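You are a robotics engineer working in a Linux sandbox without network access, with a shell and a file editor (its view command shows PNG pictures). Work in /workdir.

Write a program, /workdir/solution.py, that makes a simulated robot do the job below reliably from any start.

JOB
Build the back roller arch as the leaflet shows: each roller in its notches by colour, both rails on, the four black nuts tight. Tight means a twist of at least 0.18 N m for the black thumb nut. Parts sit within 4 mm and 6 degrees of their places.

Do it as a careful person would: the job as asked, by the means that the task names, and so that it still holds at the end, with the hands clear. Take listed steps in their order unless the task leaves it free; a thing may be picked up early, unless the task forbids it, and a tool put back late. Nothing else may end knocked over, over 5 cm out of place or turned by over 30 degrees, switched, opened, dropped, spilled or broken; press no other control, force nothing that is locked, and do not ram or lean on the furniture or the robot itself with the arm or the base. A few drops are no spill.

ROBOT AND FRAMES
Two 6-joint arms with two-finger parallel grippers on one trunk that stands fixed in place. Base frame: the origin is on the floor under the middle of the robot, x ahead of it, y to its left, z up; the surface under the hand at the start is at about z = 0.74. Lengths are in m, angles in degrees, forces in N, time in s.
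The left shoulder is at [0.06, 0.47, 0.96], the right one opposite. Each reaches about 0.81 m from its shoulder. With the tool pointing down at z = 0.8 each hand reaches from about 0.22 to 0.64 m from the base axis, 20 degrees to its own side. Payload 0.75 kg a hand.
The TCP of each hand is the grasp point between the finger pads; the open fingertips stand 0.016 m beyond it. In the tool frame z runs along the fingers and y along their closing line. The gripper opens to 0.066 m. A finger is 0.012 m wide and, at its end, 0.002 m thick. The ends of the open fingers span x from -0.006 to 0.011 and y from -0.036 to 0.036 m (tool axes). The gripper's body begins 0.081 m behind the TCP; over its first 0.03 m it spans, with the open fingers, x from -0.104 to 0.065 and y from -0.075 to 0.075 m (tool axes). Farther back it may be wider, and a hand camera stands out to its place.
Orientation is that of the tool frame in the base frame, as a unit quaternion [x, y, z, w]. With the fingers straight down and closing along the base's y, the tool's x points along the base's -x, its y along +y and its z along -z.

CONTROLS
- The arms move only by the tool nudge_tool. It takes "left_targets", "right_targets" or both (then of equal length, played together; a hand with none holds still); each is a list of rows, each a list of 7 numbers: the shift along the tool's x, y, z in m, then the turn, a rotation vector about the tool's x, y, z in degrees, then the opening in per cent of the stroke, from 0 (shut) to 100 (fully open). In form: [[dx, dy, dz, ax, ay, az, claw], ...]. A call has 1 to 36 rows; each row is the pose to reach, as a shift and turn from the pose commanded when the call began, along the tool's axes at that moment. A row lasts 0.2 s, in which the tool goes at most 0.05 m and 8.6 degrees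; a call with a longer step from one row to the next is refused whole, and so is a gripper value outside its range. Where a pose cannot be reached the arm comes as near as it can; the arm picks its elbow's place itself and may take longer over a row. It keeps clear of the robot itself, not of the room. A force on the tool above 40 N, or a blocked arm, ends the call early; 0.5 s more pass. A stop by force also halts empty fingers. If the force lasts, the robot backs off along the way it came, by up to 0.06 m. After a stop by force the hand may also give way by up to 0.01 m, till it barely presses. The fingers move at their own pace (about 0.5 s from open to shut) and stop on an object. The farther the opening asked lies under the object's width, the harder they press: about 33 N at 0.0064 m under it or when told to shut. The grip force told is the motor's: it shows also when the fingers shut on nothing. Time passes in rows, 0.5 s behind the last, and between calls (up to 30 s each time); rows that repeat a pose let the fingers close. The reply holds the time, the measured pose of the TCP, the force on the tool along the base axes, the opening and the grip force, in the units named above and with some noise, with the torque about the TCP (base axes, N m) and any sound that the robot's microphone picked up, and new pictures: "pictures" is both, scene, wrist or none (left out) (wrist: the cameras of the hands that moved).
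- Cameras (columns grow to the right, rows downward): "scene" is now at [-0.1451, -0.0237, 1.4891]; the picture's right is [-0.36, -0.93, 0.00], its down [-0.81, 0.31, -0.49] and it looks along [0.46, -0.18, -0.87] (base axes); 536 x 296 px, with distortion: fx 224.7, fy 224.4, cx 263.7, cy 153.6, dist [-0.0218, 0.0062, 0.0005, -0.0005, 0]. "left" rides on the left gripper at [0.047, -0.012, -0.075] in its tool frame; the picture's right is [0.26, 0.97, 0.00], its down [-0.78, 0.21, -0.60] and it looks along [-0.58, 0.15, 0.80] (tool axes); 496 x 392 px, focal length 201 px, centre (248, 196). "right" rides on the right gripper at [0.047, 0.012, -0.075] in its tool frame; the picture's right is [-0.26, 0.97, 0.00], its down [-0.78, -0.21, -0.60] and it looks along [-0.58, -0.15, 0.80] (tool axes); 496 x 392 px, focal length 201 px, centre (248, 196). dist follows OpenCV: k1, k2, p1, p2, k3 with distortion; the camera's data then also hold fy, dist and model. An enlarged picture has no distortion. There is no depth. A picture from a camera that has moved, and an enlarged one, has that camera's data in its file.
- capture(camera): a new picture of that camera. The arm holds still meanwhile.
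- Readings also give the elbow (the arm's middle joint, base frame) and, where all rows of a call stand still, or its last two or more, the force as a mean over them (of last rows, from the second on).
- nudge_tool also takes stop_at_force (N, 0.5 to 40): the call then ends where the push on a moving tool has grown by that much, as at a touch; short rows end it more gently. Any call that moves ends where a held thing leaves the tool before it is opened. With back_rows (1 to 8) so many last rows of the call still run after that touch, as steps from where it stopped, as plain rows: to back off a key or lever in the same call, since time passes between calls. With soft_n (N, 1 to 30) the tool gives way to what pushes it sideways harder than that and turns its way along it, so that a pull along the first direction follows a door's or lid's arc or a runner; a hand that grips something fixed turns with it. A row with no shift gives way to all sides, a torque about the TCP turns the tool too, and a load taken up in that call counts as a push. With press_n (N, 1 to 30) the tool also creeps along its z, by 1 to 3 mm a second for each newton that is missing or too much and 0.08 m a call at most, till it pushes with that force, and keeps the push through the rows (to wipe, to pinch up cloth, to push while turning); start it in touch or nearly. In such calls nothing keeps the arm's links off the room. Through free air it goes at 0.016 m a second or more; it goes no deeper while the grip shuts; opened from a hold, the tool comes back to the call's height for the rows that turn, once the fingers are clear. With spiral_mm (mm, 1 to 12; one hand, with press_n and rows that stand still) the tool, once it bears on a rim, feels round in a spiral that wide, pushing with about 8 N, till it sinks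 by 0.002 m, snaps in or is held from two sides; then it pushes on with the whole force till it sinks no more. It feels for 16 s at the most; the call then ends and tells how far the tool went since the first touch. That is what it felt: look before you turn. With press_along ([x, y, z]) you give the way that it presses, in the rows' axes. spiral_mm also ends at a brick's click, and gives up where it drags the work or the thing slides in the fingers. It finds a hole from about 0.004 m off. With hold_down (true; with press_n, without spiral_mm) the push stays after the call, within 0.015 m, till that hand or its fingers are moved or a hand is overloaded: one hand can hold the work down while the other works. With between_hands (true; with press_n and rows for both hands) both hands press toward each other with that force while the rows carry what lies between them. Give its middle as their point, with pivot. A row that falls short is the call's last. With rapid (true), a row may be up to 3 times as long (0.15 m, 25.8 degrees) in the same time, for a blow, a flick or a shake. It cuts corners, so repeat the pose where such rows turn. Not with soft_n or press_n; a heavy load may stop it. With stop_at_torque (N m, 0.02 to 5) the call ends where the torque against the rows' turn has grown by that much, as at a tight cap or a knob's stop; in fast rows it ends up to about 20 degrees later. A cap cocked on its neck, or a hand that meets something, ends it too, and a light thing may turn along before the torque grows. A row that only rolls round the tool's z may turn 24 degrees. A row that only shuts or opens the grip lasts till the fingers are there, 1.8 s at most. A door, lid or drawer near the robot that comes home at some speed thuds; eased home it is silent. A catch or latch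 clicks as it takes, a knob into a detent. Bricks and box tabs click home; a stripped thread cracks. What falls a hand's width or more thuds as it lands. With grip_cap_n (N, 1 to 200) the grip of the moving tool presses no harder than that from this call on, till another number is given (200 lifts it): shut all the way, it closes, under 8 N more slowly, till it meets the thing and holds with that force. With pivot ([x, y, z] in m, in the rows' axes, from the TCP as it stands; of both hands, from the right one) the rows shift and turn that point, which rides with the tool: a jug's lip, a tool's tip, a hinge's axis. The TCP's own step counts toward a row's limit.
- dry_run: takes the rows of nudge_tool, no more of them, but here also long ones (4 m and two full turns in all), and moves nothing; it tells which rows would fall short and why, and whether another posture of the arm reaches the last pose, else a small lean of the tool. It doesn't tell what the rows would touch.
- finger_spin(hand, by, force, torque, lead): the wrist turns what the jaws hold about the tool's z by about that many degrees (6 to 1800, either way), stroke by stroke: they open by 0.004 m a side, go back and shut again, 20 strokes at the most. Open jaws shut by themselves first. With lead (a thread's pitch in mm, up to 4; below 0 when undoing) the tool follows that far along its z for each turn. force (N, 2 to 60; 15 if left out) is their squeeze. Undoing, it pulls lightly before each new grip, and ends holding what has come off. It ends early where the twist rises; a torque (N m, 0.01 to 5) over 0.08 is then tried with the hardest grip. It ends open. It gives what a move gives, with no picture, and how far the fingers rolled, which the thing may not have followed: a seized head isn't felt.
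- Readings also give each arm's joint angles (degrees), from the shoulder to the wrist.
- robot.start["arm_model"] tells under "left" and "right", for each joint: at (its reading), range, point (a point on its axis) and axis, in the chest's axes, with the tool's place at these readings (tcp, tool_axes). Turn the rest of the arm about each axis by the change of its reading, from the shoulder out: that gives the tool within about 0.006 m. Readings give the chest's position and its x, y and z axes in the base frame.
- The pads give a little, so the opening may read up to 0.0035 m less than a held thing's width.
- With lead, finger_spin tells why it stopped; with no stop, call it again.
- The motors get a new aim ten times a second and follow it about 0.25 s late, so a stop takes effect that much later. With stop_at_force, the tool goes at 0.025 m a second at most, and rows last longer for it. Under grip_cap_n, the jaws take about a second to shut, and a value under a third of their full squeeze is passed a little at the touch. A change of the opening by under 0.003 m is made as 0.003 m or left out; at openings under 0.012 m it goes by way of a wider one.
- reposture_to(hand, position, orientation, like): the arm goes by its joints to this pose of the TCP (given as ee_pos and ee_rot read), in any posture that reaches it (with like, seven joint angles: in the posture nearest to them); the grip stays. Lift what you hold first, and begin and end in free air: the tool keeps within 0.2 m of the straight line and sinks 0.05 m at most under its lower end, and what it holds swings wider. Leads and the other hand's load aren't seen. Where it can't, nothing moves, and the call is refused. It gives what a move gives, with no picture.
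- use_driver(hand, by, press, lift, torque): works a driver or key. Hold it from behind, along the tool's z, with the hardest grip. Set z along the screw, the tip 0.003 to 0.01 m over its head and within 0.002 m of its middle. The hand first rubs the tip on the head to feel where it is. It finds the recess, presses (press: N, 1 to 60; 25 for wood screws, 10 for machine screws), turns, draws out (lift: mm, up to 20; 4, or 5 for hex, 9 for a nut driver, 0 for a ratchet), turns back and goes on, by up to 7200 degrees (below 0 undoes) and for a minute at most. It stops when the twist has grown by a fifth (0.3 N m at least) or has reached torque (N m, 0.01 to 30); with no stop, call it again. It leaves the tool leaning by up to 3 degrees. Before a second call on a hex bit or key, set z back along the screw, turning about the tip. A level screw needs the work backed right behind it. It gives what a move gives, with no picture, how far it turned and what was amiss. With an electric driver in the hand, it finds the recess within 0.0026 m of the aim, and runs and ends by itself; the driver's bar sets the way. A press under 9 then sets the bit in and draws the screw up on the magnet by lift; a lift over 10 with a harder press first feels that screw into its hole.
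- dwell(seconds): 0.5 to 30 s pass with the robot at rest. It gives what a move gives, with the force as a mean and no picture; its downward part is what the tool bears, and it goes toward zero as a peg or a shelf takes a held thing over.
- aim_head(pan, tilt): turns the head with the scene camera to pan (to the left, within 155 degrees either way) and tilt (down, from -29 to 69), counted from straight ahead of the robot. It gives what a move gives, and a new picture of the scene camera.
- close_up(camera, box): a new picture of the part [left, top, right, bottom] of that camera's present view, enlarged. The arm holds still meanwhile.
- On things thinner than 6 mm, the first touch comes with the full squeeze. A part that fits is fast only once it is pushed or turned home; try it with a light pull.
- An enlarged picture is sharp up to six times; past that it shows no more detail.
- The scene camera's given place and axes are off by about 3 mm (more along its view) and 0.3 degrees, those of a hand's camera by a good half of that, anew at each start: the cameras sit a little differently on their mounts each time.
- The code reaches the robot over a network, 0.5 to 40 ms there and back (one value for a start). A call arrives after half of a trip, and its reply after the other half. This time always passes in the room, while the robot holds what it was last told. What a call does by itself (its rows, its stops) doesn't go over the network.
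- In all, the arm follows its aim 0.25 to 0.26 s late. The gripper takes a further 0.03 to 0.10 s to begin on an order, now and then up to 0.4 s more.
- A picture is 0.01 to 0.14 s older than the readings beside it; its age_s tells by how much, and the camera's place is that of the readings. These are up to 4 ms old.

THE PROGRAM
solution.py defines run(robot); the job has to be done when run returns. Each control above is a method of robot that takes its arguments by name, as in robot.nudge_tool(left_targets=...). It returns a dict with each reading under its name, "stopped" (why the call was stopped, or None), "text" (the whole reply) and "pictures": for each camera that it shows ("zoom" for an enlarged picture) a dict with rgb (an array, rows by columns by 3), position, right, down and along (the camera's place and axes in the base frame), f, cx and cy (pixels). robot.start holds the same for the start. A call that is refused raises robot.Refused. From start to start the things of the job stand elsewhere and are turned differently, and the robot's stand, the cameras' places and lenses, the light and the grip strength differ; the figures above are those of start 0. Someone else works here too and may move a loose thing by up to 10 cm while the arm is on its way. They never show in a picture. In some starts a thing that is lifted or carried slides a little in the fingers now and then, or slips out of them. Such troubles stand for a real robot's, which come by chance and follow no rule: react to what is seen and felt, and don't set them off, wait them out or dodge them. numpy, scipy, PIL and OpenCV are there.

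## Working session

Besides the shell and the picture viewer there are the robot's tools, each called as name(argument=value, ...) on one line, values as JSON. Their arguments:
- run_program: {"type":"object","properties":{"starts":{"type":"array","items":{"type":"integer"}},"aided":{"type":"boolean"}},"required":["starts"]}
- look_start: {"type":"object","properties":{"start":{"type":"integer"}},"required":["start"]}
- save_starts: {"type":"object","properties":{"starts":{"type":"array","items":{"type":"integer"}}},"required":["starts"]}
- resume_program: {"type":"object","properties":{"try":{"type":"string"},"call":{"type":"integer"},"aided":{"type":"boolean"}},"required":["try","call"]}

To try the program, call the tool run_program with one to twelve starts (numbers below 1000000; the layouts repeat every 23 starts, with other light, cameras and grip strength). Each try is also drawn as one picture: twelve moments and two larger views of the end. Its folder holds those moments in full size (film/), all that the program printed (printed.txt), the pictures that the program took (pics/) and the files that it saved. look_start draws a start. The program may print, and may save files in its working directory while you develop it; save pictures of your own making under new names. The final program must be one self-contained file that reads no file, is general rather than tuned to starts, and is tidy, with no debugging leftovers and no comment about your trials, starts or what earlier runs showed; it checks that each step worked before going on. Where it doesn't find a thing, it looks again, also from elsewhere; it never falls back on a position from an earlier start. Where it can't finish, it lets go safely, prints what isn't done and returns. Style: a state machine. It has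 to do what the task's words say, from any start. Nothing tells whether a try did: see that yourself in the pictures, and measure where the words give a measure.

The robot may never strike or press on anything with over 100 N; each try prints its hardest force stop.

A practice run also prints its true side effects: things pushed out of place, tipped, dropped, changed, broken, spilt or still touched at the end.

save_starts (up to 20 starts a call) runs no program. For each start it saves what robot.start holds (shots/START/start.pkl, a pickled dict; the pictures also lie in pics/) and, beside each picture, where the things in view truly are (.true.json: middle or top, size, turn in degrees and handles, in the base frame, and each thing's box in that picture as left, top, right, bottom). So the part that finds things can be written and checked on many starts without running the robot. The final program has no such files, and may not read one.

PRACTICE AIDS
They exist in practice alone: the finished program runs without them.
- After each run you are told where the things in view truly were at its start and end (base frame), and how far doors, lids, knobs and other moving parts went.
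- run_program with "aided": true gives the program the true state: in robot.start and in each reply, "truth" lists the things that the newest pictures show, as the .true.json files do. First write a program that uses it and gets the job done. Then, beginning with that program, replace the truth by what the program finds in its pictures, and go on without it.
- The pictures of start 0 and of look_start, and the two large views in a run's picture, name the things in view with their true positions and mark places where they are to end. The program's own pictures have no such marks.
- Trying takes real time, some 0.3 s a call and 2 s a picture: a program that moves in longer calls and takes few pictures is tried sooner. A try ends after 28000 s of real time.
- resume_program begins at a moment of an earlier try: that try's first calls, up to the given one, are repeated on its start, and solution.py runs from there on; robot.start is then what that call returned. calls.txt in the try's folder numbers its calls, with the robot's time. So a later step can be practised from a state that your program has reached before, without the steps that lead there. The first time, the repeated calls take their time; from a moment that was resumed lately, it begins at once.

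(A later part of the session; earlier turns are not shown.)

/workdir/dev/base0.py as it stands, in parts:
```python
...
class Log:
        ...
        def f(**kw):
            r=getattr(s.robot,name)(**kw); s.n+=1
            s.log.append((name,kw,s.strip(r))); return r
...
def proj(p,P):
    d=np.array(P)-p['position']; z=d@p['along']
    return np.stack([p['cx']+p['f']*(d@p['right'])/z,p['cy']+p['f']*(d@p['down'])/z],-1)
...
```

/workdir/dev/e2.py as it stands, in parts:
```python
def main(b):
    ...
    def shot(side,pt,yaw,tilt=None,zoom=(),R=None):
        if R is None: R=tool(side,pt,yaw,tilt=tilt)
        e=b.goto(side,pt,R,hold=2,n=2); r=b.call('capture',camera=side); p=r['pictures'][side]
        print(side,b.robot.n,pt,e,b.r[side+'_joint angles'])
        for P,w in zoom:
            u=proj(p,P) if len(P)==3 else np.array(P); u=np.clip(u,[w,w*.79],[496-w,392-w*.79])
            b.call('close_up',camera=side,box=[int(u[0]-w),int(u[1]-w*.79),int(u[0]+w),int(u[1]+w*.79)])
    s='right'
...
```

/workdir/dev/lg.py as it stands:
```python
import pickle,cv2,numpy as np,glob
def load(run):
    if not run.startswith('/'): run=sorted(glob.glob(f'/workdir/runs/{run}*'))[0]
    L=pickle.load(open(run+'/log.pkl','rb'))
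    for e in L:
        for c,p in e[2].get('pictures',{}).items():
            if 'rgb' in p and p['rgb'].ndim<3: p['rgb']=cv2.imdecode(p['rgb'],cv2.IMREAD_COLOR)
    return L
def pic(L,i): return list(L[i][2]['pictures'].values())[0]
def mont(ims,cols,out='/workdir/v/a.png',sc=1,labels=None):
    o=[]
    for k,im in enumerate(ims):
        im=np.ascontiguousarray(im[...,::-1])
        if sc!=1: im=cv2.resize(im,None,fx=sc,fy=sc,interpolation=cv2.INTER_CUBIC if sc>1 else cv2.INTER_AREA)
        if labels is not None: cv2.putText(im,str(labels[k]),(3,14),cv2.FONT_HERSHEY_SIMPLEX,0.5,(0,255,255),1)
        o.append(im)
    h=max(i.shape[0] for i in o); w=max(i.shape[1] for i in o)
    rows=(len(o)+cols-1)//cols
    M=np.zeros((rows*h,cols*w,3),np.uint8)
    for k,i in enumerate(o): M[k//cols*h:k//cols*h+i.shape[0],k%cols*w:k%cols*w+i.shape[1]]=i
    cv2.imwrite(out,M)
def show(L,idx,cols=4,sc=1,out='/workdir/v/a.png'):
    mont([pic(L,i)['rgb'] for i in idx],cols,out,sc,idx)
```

View /workdir/v/a.png

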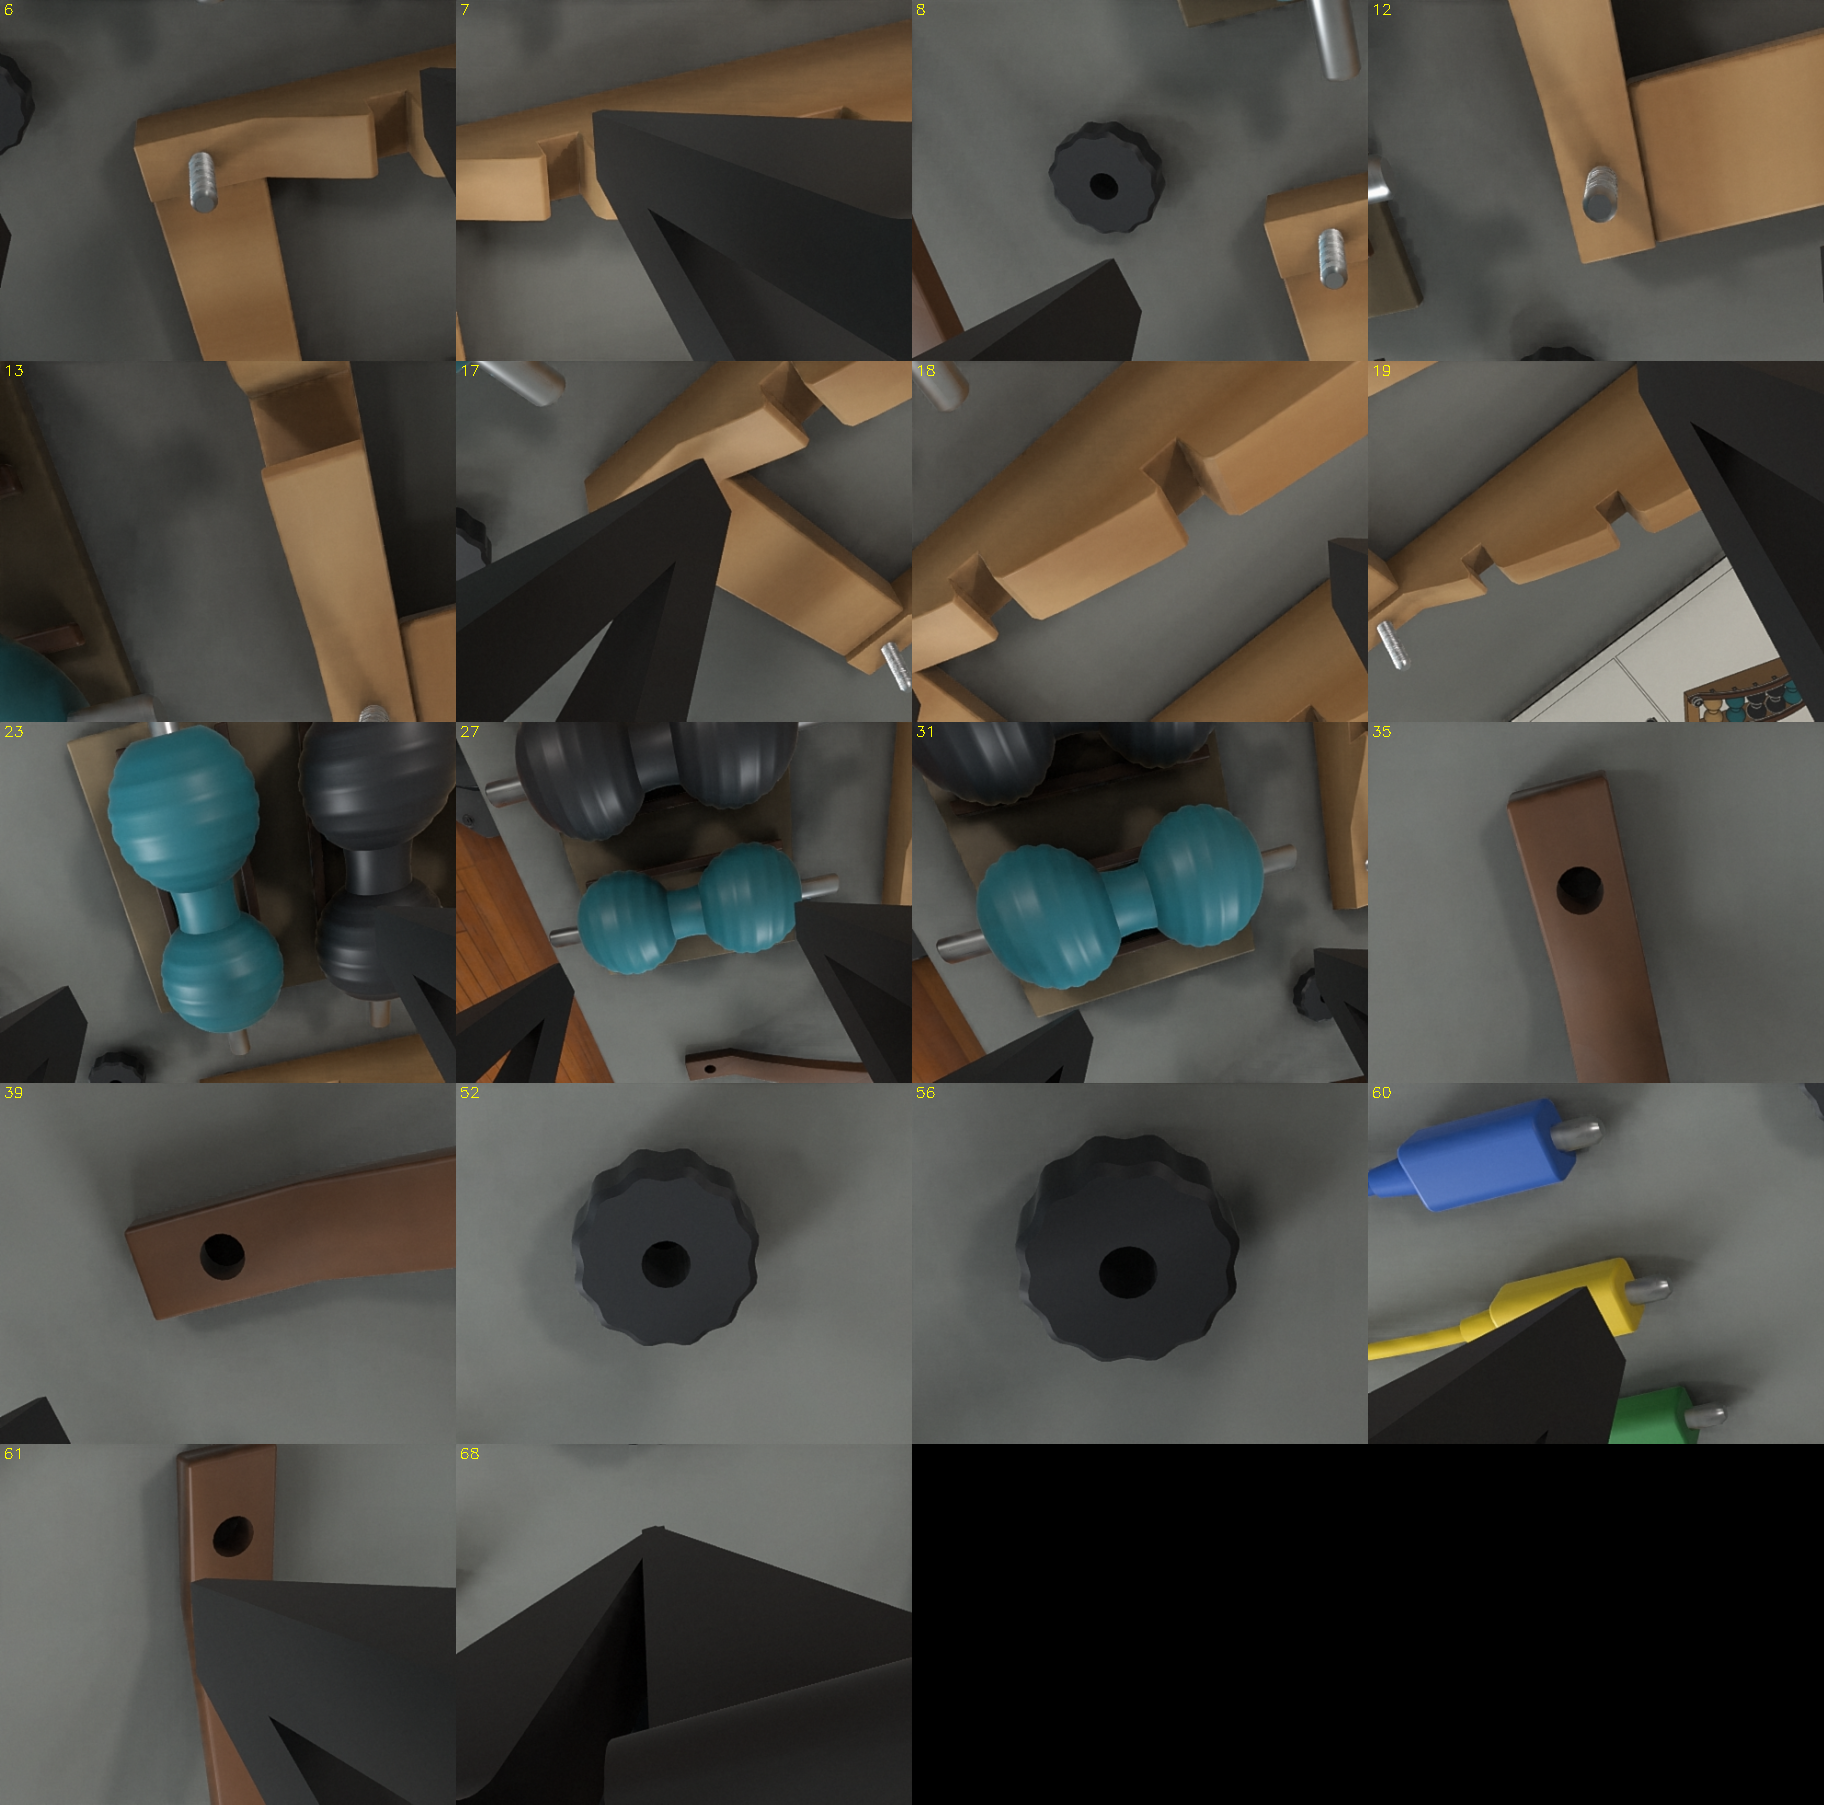

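View /workdir/v/b.png

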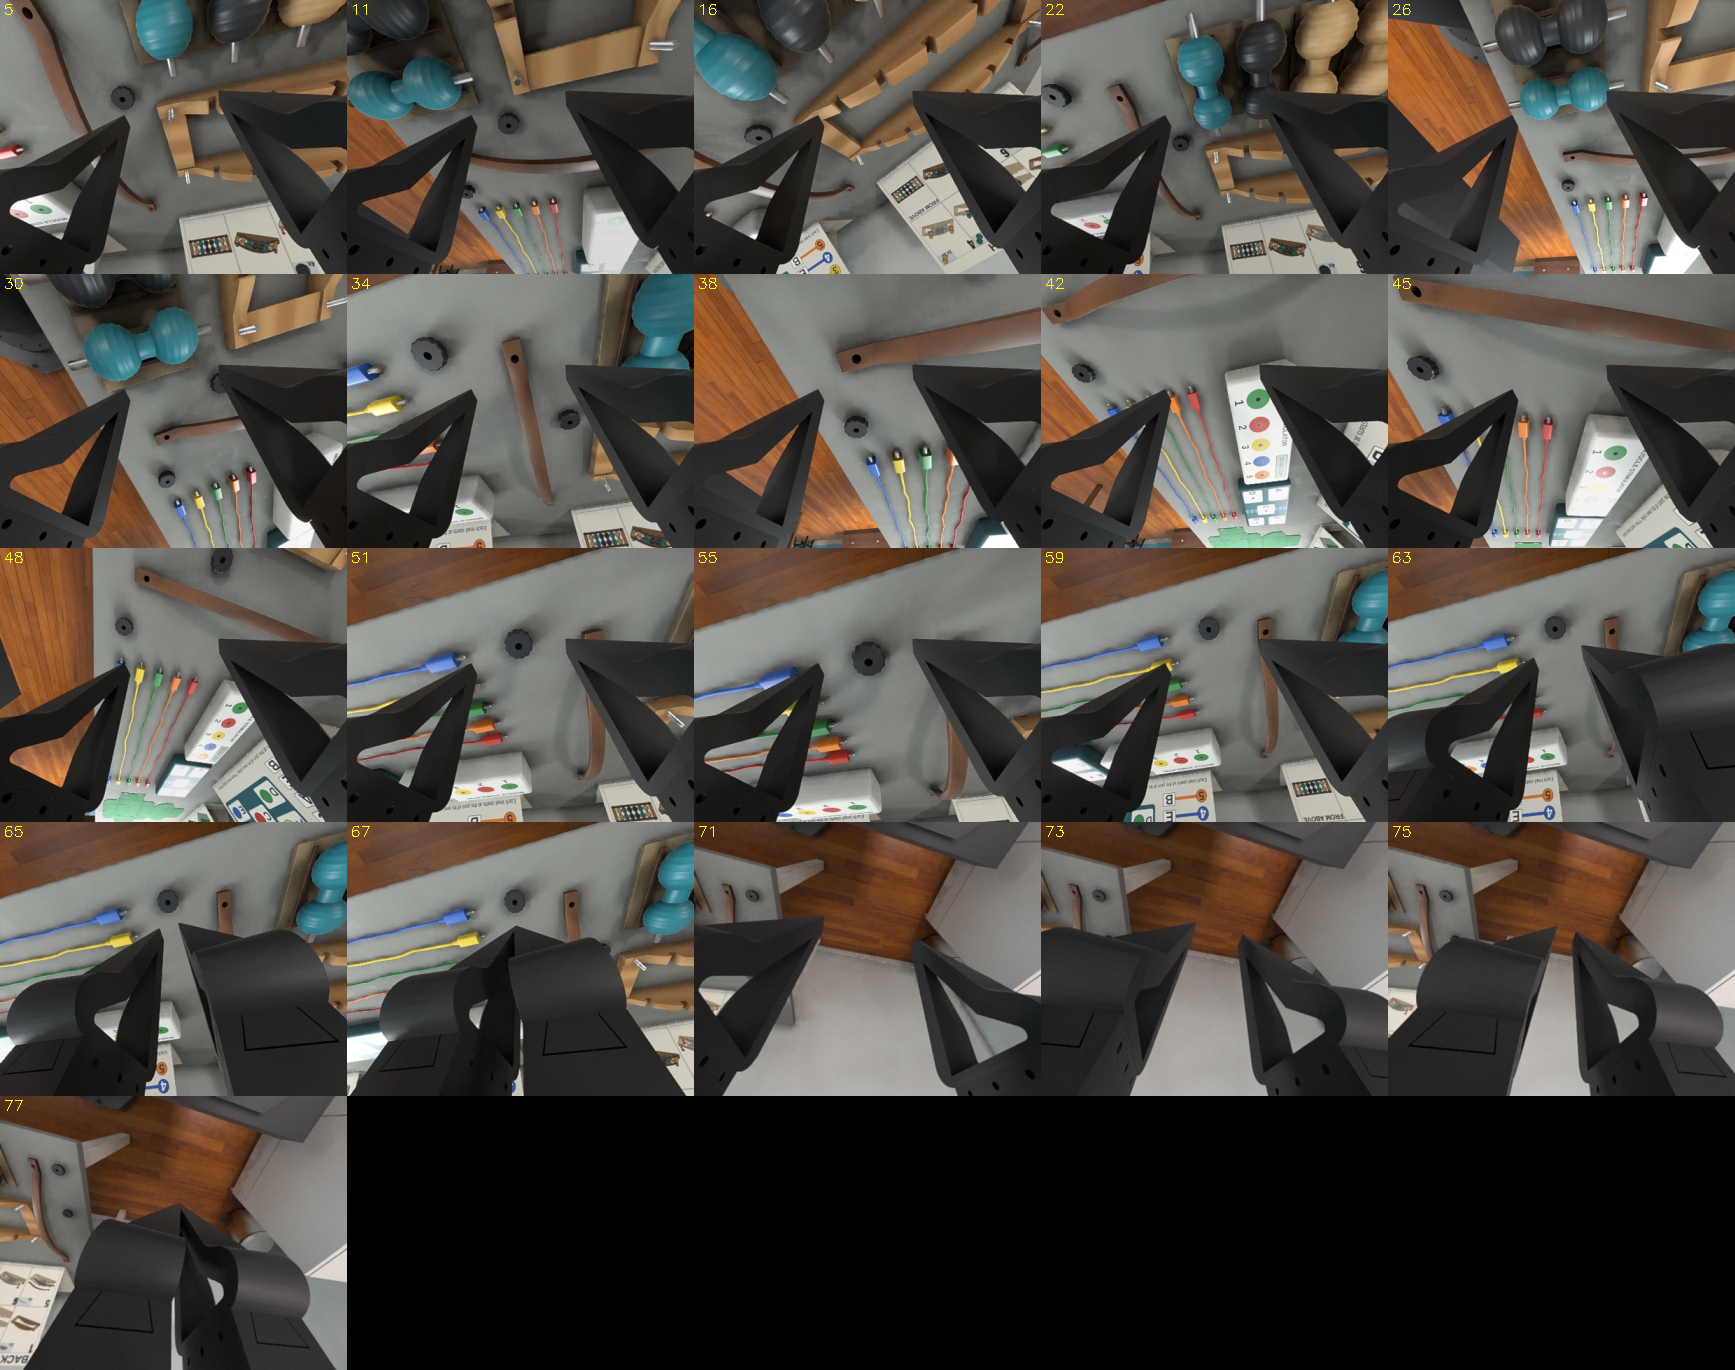

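```bash
cd /workdir/dev; cat > geo0.py <<'E'
import numpy as np, cv2
from scipy.spatial.transform import Rotation as Rot
from scipy.optimize import least_squares
from scipy.ndimage import map_coordinates
from lg import *
np.set_printoptions(precision=4,suppress=True,linewidth=200)
def rot(v): return Rot.from_rotvec(v).as_matrix()
def seg(a,b,n):
    t=((np.arange(n)+.5)/n*.8+.1)[:,None]; a=np.array(a,float);b=np.array(b,float)
    return a+t*(b-a), np.tile((b-a)/np.linalg.norm(b-a),(n,1))
def circ(c,r,n,ax=2):
    t=np.arange(n)*2*np.pi/n; P=np.c_[np.cos(t),np.sin(t),0*t]; T=np.c_[-np.sin(t),np.cos(t),0*t]
    if ax==1: P=P[:,[0,2,1]];T=T[:,[0,2,1]]
    return np.array(c)+r*P,T
def cyl(a,b,r,cam,n):
    a=np.array(a,float);b=np.array(b,float);d=(b-a)/np.linalg.norm(b-a); w=cam-a; w=w-d*(w@d); D=np.linalg.norm(w); w/=D; s=np.cross(d,w)
    c=r/D; o=[]
    for k in (1,-1):
        e=r*(c*w+k*np.sqrt(1-c*c)*s); o.append(seg(a+e,b+e,n))
    return o
class Frame:
    g=dict(h0=.020,top=.062,a=.150,vi=.048,n1=.025,n2=.075,n3=.125,w=.0045,d1=.052,d2=.043,d3=.024,su=.165,sv=.056,sr=.003,sh=.040,bar=.150,bh=.018,L=.18,vo=.064)
    fixed=['L']
    @staticmethod
    def prof(g,u):
        rise=g['top']-g['h0'];R=(g['a']**2+rise**2)/2/rise
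        return np.maximum(g['h0'],g['top']-R+np.sqrt(np.maximum(R*R-u*u,0)))
    @classmethod
    def edges(c,g,cam):
        o=[];pr=lambda u:c.prof(g,u);N=[g['n1'],g['n2'],g['n3']];D=[g['d1'],g['d2'],g['d3']];w=g['w'];L=g['L']
        for v in (g['vi'],g['vo']):
            br=[(0,N[0]-w,4),(N[0]+w,N[1]-w,8),(N[1]+w,N[2]-w,8),(N[2]+w,g['a'],4),(g['a'],L,6)]
            for a,b,n in br:
                P,T=seg([a,v,0],[b,v,0],n);P[:,2]=pr(P[:,0]);T[:,2]=(pr(P[:,0]+1e-4)-P[:,2])/1e-4;o.append((P,T))
            for u,d in zip(N,D):
                for k in (1,-1): o.append(seg([u+k*w,v,d],[u+k*w,v,pr(u+k*w)-.001],3))
                o.append(seg([u-w,v,d],[u+w,v,d],3))
        o.append(seg([0,g['vo'],0],[L,g['vo'],0],20));o.append(seg([0,g['vi'],0],[g['bar'],g['vi'],0],16))
        for u,d in zip(N,D):
            for k in (1,-1):
                o.append(seg([u+k*w,g['vi'],d],[u+k*w,g['vo'],d],4))
                z=pr(u+k*w);o.append(seg([u+k*w,g['vi'],z],[u+k*w,g['vo'],z],4))
        o.append(seg([L,g['vi'],g['h0']],[L,g['vo'],g['h0']],5));o.append(seg([L,g['vo'],0],[L,g['vo'],g['h0']],5))
        o.append(seg([L,0,0],[L,g['vo'],0],8));o.append(seg([g['bar'],0,0],[g['bar'],g['vi'],0],8))
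        for u in (L,g['bar']): o.append(seg([u,0,g['bh']],[u,g['vi'],g['bh']],8))
        P=np.vstack([p for p,t in o]);T=np.vstack([t for p,t in o]);o=[]
        for m in ([1,1,1],[1,-1,1],[-1,1,1],[-1,-1,1]):
            o.append((P*m,T*m));b=np.array([g['su'],g['sv'],0])*m
            o+=cyl(b+[0,0,g['h0']],b+[0,0,g['sh']-.001],g['sr'],cam,6);o.append(circ(b+[0,0,g['sh']],g['sr']*.8,10))
        return np.vstack([p for p,t in o]),np.vstack([t for p,t in o])
    @classmethod
    def inside(c,g,P,m=.0004):
        u,v,z=np.abs(P[...,0]),np.abs(P[...,1]),P[...,2];top=c.prof(g,u)
        for n,d in zip([g['n1'],g['n2'],g['n3']],[g['d1'],g['d2'],g['d3']]): top=np.where(np.abs(u-n)<g['w']+m,d,top)
        return (u<g['L']-m)&(((v>g['vi']+m)&(v<g['vo']-m)&(z<top-m))|((u>g['bar']+m)&(v<g['vo']-m)&(z<g['bh']-m)))|((np.hypot(u-g['su'],v-g['sv'])<g['sr']-m*2)&(z<g['sh']-m*2))
def camR(p): return np.c_[p['right'],p['down'],p['along']]
def project(p,c,R,P):
    q=(P-c)@R; return q[:,:2]/np.maximum(q[:,2:],1e-3)*p['f']+[p['cx'],p['cy']]
def visible(M,g,P,c):
    d=c-P;d/=np.linalg.norm(d,axis=1)[:,None];s=np.geomspace(.001,.15,70)
    return ~M.inside(g,P[:,None]+d[:,None]*s[:,None]).any(1)
def prep(p):
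    if 'lab' not in p:
        im=p['rgb'].astype(np.float32);Y=im@np.array([.3,.55,.15],np.float32)
        p['lab']=cv2.GaussianBlur(np.dstack([Y,im[...,0]-Y,im[...,2]-Y]),(0,0),.7)
        p['dark']=cv2.dilate((cv2.GaussianBlur(im.max(2),(0,0),1.5)<48).astype(np.uint8),np.ones((5,5)))
    return p['lab']
def search(p,uv,n,W,sig):
    lab=prep(p);s=np.arange(-W-1,W+1.01,.5);t=np.c_[-n[:,1],n[:,0]];v=0
    for k in (-1,0,1):
        q=(uv[:,None]+n[:,None]*s[:,None]+k*t[:,None]-.5).astype(np.float32)
        v=v+np.stack([map_coordinates(lab[...,i],[q[...,1],q[...,0]],order=1,mode='nearest') for i in range(3)],-1)/3
    d=v[:,2:]-v[:,:-2];s=s[1:-1];e=np.sqrt(d[...,0]**2+2*(d[...,1]**2+d[...,2]**2))
    pk=(e[:,1:-1]>=e[:,:-2])&(e[:,1:-1]>e[:,2:]);sc=pk*np.tanh(e[:,1:-1]/12)*np.exp(-.5*(s[1:-1]/sig)**2)
    k=sc.argmax(1);i=np.arange(len(k));a,b,c=e[i,k],e[i,k+1],e[i,k+2]
    off=s[k+1]+.25*(a-c)/np.minimum(a-2*b+c,-1e-6)
    return np.clip(off,-W,W),np.tanh(b/12)*(sc.max(1)>.02)*(b>2.5)
def match(M,g,p,c,R,W,sig,dark=True):
    P,T=M.edges(g,c);uv=project(p,c,R,P);t=project(p,c,R,P+T*1e-4)-uv;t/=np.linalg.norm(t,axis=1)[:,None]+1e-12;n=np.c_[-t[:,1],t[:,0]]
    h,w=p['rgb'].shape[:2];prep(p)
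    ok=(uv[:,0]>3)&(uv[:,0]<w-3)&(uv[:,1]>3)&(uv[:,1]<h-3)&((P-c)@R[:,2]>.02)
    i=np.flatnonzero(ok);i=i[visible(M,g,P[i],c)]
    if dark: i=i[p['dark'][uv[i,1].astype(int),uv[i,0].astype(int)]==0]
    if len(i)==0: return i,uv[i],n[i],np.zeros(0),np.zeros(0)
    off,wt=search(p,uv[i],n[i],W,sig)
    return i,uv[i]+n[i]*off[:,None],n[i],wt,off
def pose(v,x): return v['c']+x[:3]*.01,rot(x[3:]*.01)@v['R']
def refine(M,g,v,sched,dark=True,first=False):
    for sig in sched:
        ps=v['pics'][:1] if first or sig>2.5 else v['pics']
        ms=[match(M,g,p,v['c'],v['R'],int(np.ceil(2.5*sig*(p['f']/v['pics'][0]['f'])**.6)),sig*(p['f']/v['pics'][0]['f'])**.6,dark) for p in ps]
        P,_=M.edges(g,v['c'])
        def res(x):
            c,R=pose(v,x)
            return np.concatenate([((project(p,c,R,P[i])-q)*n).sum(1)*wt/(p['f']/v['pics'][0]['f'])**.6 for p,(i,q,n,wt,off) in zip(ps,ms)]+[x*sig*.3])
        x=least_squares(res,np.zeros(6),loss='cauchy',f_scale=sig*.5,max_nfev=8).x;v['c'],v['R']=pose(v,x)
    i,q,n,wt,off=ms[0];return (wt*np.exp(-off**2/2)).sum(),len(i)
def coarse(M,g,v,dark=True,rng=24):
    p=v['pics'][0];lab=prep(p);gx=cv2.Sobel(lab,-1,1,0)/8;gy=cv2.Sobel(lab,-1,0,1)/8;E=[]
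    wood=cv2.GaussianBlur(cv2.dilate((lab[...,1]-lab[...,2]>22).astype(np.float32),np.ones((3,3))),(0,0),1)
    for k in range(8):
        d=gx*np.cos(k*np.pi/8)+gy*np.sin(k*np.pi/8);d2=-gx*np.sin(k*np.pi/8)+gy*np.cos(k*np.pi/8)
        e=np.sqrt(d[...,0]**2+2*(d[...,1:]**2).sum(-1))-1.5*np.sqrt(d2[...,0]**2+2*(d2[...,1:]**2).sum(-1))
        E.append(np.pad(cv2.GaussianBlur(np.tanh(np.maximum(e,0)/8)*(wood if dark else 1),(0,0),1.5),60))
    E=np.array(E);out=[]
    P,T=M.edges(g,v['c']);vis=visible(M,g,P,v['c']);P=P[vis];T=T[vis]
    for roll in np.radians(np.arange(-6,6.1,1.5)):
        R=v['R']@rot([0,0,roll]);uv=project(p,v['c'],R,P);t=project(p,v['c'],R,P+T*1e-4)-uv
        k=np.round((np.arctan2(t[:,1],t[:,0])+np.pi/2)/np.pi*8).astype(int)%8
        ok=(uv[:,0]>0)&(uv[:,0]<496)&(uv[:,1]>0)&(uv[:,1]<392);u=uv[ok].astype(int)+60;k=k[ok]
        S=sum(E[kk,b-rng:b+rng+1,a-rng:a+rng+1] for (a,b),kk in zip(u,k))
        j=np.unravel_index(S.argmax(),S.shape);m=uv[ok].mean(0)
        a=np.r_[(m-[p['cx'],p['cy']])/p['f'],1];b=np.r_[(m+[j[1]-rng,j[0]-rng]-[p['cx'],p['cy']])/p['f'],1]
        out.append((S.max(),R@rot(np.cross(b,a)/np.linalg.norm(a)/np.linalg.norm(b))))
    out.sort(key=lambda o:-o[0]);best=None
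    for s,R in out[:3]:
        w=dict(v,R=R);sc=refine(M,g,w,[5,4,3,3,2,2,1.5,1],dark,True)
        if best is None or sc[0]>best[0][0]: best=sc,w
    v.update(best[1]);return best[0]
def overlay(M,g,v,p,sc=1):
    im=cv2.resize(p['rgb'],None,fx=sc,fy=sc,interpolation=cv2.INTER_CUBIC);P,T=M.edges(g,v['c']);P=P[visible(M,g,P,v['c'])];P=P[(P-v['c'])@v['R'][:,2]>.02]
    for u in project(p,v['c'],v['R'],P)*sc-.5:
        if np.abs(u).max()<5000: cv2.circle(im,(int(u[0]*16),int(u[1]*16)),14,(0,255,0),-1,cv2.LINE_AA,4)
    return im
def views(L,idx,o,Ro):
    V=[]
    for i in idx:
        ps=[pic(L,i)];j=i+1
        while j<len(L) and L[j][0]=='close_up': ps.append(pic(L,j));j+=1
        p=ps[0];V.append(dict(i=i,pics=ps,c=Ro.T@(p['position']-o),R=Ro.T@camR(p)));V[-1]['c0']=V[-1]['c'];V[-1]['R0']=V[-1]['R']
    return V
def bundle(M,g,V,sig,dark=True,prior=0.):
    keys=[k for k in g if k not in M.fixed];ms=[[match(M,g,p,v['c'],v['R'],int(np.ceil(2.5*sig*(p['f']/v['pics'][0]['f'])**.8)),sig*(p['f']/v['pics'][0]['f'])**.8,dark) for p in v['pics']] for v in V]
    def rv(gg,v,m,x):
        c,R=pose(v,x);P,_=M.edges(gg,c)
        return np.concatenate([((project(p,c,R,P[i])-q)*n).sum(1)*wt/(p['f']/v['pics'][0]['f'])**.5 for p,(i,q,n,wt,off) in zip(v['pics'],m)]+[x*.1])
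    K=len(keys);X=np.zeros(K+6*len(V))
    for it in range(3):
        gg=dict(g,**{k:g[k]+X[j]*.001 for j,k in enumerate(keys)});H=np.eye(len(X))*.05;b=np.zeros(len(X));rs=[]
        for a,(v,m) in enumerate(zip(V,ms)):
            x=X[K+6*a:K+6*a+6];r=rv(gg,v,m,x);rs.append(r)
            J=np.array([(rv(dict(gg,**{k:gg[k]+1e-5}),v,m,x)-r)/.01 for k in keys]+[(rv(gg,v,m,x+np.eye(6)[j]*1e-3)-r)/1e-3 for j in range(6)]).T
            w=1/(1+(r/(sig*.5))**2);ix=np.r_[np.arange(K),K+6*a+np.arange(6)];H[np.ix_(ix,ix)]+=J.T@(J*w[:,None]);b[ix]+=J.T@(w*r)
        X-=np.linalg.solve(H,b)
    for j,k in enumerate(keys): g[k]+=X[j]*.001
    for a,v in enumerate(V): v['c'],v['R']=pose(v,X[K+6*a:K+6*a+6])
    print('med',np.median(np.abs(np.concatenate(rs))).round(3),{k:round(float(x)*1000,2) for k,x in g.items()})
E
cat > fit1.py <<'E'
from geo0 import *
import json,glob,pickle
L=load('006');L5=load('005')
fs=sorted(f for f in glob.glob('/workdir/runs/005_start0/pics/*.png') if not f.split('/')[-1].startswith('000'))
k=0
for e in L5[1:]:
    for c,p in e[2]['pictures'].items(): p['rgb']=cv2.imread(fs[k])[...,::-1].copy();k+=1
o=np.array([.52,-.115,.74]);Ro=rot([0,0,-np.pi/2])
V=views(L,[5,11,16],o,Ro)+views(L5,[8,10,12,14,16,18,20,22,31,33,35,37,39,41,43,45],o,Ro)
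g=dict(Frame.g)
for v in V: print(v['i'],coarse(Frame,g,v),(v['c']-v['c0'])*1000,np.degrees(Rot.from_matrix(v['R']@v['R0'].T).as_rotvec()))
for s in [3,3,2,2,1.5,1.5,1,1,1]: bundle(Frame,g,V,s)
pickle.dump((g,V),open('fit1.pkl','wb'))
mont([overlay(Frame,g,v,p) for v in V for p in v['pics']][:16],4,sc=.95)
E
time python3 fit1.py
```

```text
5 (np.float64(185.13071064844075), 372) [2.0573 0.7092 1.5551] [0.1277 2.6494 1.885 ]
11 (np.float64(102.09317938546204), 148) [ 4.5915 -1.389   2.0832] [0.2271 3.0326 2.1702]
16 (np.float64(276.0013304943451), 497) [9.3574 1.8934 7.1134] [-0.0134  1.5516  1.5958]
8 (np.float64(339.5803017368718), 572) [6.1313 1.2366 2.7455] [-0.7387  3.6396  2.8175]
10 (np.float64(213.702602398036), 369) [12.4707  0.5717 -0.353 ] [0.1922 5.5516 2.814 ]
12 (np.float64(306.7211493268326), 520) [6.3495 3.5022 0.0622] [-0.7056  4.2406  3.3865]
14 (np.float64(458.91425929002605), 670) [ 1.4503  0.9617 -2.6646] [0.3243 3.4491 2.3374]
16 (np.float64(455.98804699092625), 693) [ 0.8657  1.5269 -1.152 ] [-0.3177  3.4894  2.8567]
18 (np.float64(330.89483186872735), 476) [2.1632 1.7387 0.1843] [-0.5146  3.3334  3.4029]
20 (np.float64(339.48363810087164), 544) [1.4992 0.6582 4.7508] [-1.0963  3.0292  2.663 ]
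22 (np.float64(365.71852629563773), 676) [4.4756 2.2969 5.0863] [0.4098 0.7308 1.216 ]
31 (np.float64(411.0168551081971), 709) [ 5.6658 -2.7495  4.1267] [ 1.2331  1.0725 -0.7298]
33 (np.float64(178.15051686567443), 332) [-1.249  -4.212  -4.1339] [ 2.4118 -1.0441 -1.8438]
35 (np.float64(299.15570785556065), 485) [ 7.5932 -4.5512 -0.6182] [ 2.0939  1.2078 -1.038 ]
37 (np.float64(438.45393504452545), 653) [ 6.2382 -2.6895 -0.5121] [ 1.7166  1.386  -1.1346]
39 (np.float64(340.6781513734204), 540) [ 4.5645 -4.2133 -0.2691] [ 2.0323  1.0304 -1.115 ]
41 (np.float64(151.24664922663754), 204) [16.0511 -7.0403  4.1319] [ 2.1558  2.2276 -0.8072]
43 (np.float64(295.32085116805604), 589) [ 7.6971 -7.0652  1.4752] [ 1.8009  0.629  -1.5112]
45 (np.float64(285.9809951968622), 600) [ 8.9059 -7.3661 -0.4042] [ 1.9123  0.6098 -2.6722]
med 0.333 {'h0': 17.83, 'top': 59.45, 'a': 148.94, 'vi': 48.15, 'n1': 24.38, 'n2': 73.16, 'n3': 122.18, 'w': 4.66, 'd1': 47.92, 'd2': 39.47, 'd3': 21.75, 'su': 164.96, 'sv': 55.93, 'sr': 2.65, 'sh': 37.94, 'bar': 149.92, 'bh': 15.02, 'L': 180.0, 'vo': 64.0}
med 0.264 {'h0': 17.51, 'top': 58.93, 'a': 148.28, 'vi': 48.21, 'n1': 24.16, 'n2': 72.24, 'n3': 120.41, 'w': 4.73, 'd1': 46.99, 'd2': 38.53, 'd3': 21.36, 'su': 164.99, 'sv': 55.91, 'sr': 2.64, 'sh': 37.9, 'bar': 149.98, 'bh': 14.44, 'L': 180.0, 'vo': 64.03}
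med 0.22 {'h0': 17.45, 'top': 58.86, 'a': 148.25, 'vi': 48.19, 'n1': 24.12, 'n2': 72.07, 'n3': 120.03, 'w': 4.77, 'd1': 46.83, 'd2': 38.32, 'd3': 21.19, 'su': 165.2, 'sv': 55.97, 'sr': 2.78, 'sh': 38.02, 'bar': 149.99, 'bh': 14.29, 'L': 180.0, 'vo': 64.01}
med 0.211 {'h0': 17.44, 'top': 58.88, 'a': 148.31, 'vi': 48.18, 'n1': 24.11, 'n2': 72.04, 'n3': 119.95, 'w': 4.78, 'd1': 46.84, 'd2': 38.32, 'd3': 21.13, 'su': 165.24, 'sv': 55.96, 'sr': 2.79, 'sh': 38.15, 'bar': 150.03, 'bh': 14.28, 'L': 180.0, 'vo': 64.0}
med 0.198 {'h0': 17.42, 'top': 58.89, 'a': 148.39, 'vi': 48.17, 'n1': 24.1, 'n2': 72.05, 'n3': 119.93, 'w': 4.78, 'd1': 46.86, 'd2': 38.31, 'd3': 21.04, 'su': 165.24, 'sv': 55.98, 'sr': 2.8, 'sh': 38.22, 'bar': 150.04, 'bh': 14.27, 'L': 180.0, 'vo': 64.0}
med 0.197 {'h0': 17.43, 'top': 58.9, 'a': 148.39, 'vi': 48.17, 'n1': 24.1, 'n2': 72.06, 'n3': 119.93, 'w': 4.79, 'd1': 46.87, 'd2': 38.31, 'd3': 21.01, 'su': 165.23, 'sv': 55.99, 'sr': 2.81, 'sh': 38.28, 'bar': 150.04, 'bh': 14.28, 'L': 180.0, 'vo': 64.0}
med 0.184 {'h0': 17.41, 'top': 58.89, 'a': 148.44, 'vi': 48.17, 'n1': 24.1, 'n2': 72.05, 'n3': 119.93, 'w': 4.79, 'd1': 46.86, 'd2': 38.27, 'd3': 20.95, 'su': 165.21, 'sv': 56.01, 'sr': 2.83, 'sh': 38.3, 'bar': 150.05, 'bh': 14.25, 'L': 180.0, 'vo': 64.01}
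med 0.18 {'h0': 17.41, 'top': 58.89, 'a': 148.46, 'vi': 48.17, 'n1': 24.09, 'n2': 72.05, 'n3': 119.92, 'w': 4.8, 'd1': 46.87, 'd2': 38.27, 'd3': 20.93, 'su': 165.2, 'sv': 56.01, 'sr': 2.84, 'sh': 38.32, 'bar': 150.05, 'bh': 14.25, 'L': 180.0, 'vo': 64.01}
med 0.179 {'h0': 17.41, 'top': 58.89, 'a': 148.46, 'vi': 48.17, 'n1': 24.09, 'n2': 72.05, 'n3': 119.92, 'w': 4.8, 'd1': 46.87, 'd2': 38.27, 'd3': 20.92, 'su': 165.2, 'sv': 56.01, 'sr': 2.84, 'sh': 38.32, 'bar': 150.05, 'bh': 14.25, 'L': 180.0, 'vo': 64.01}
real	0m28.206s
user	0m27.724s
sys	0m0.553s
```

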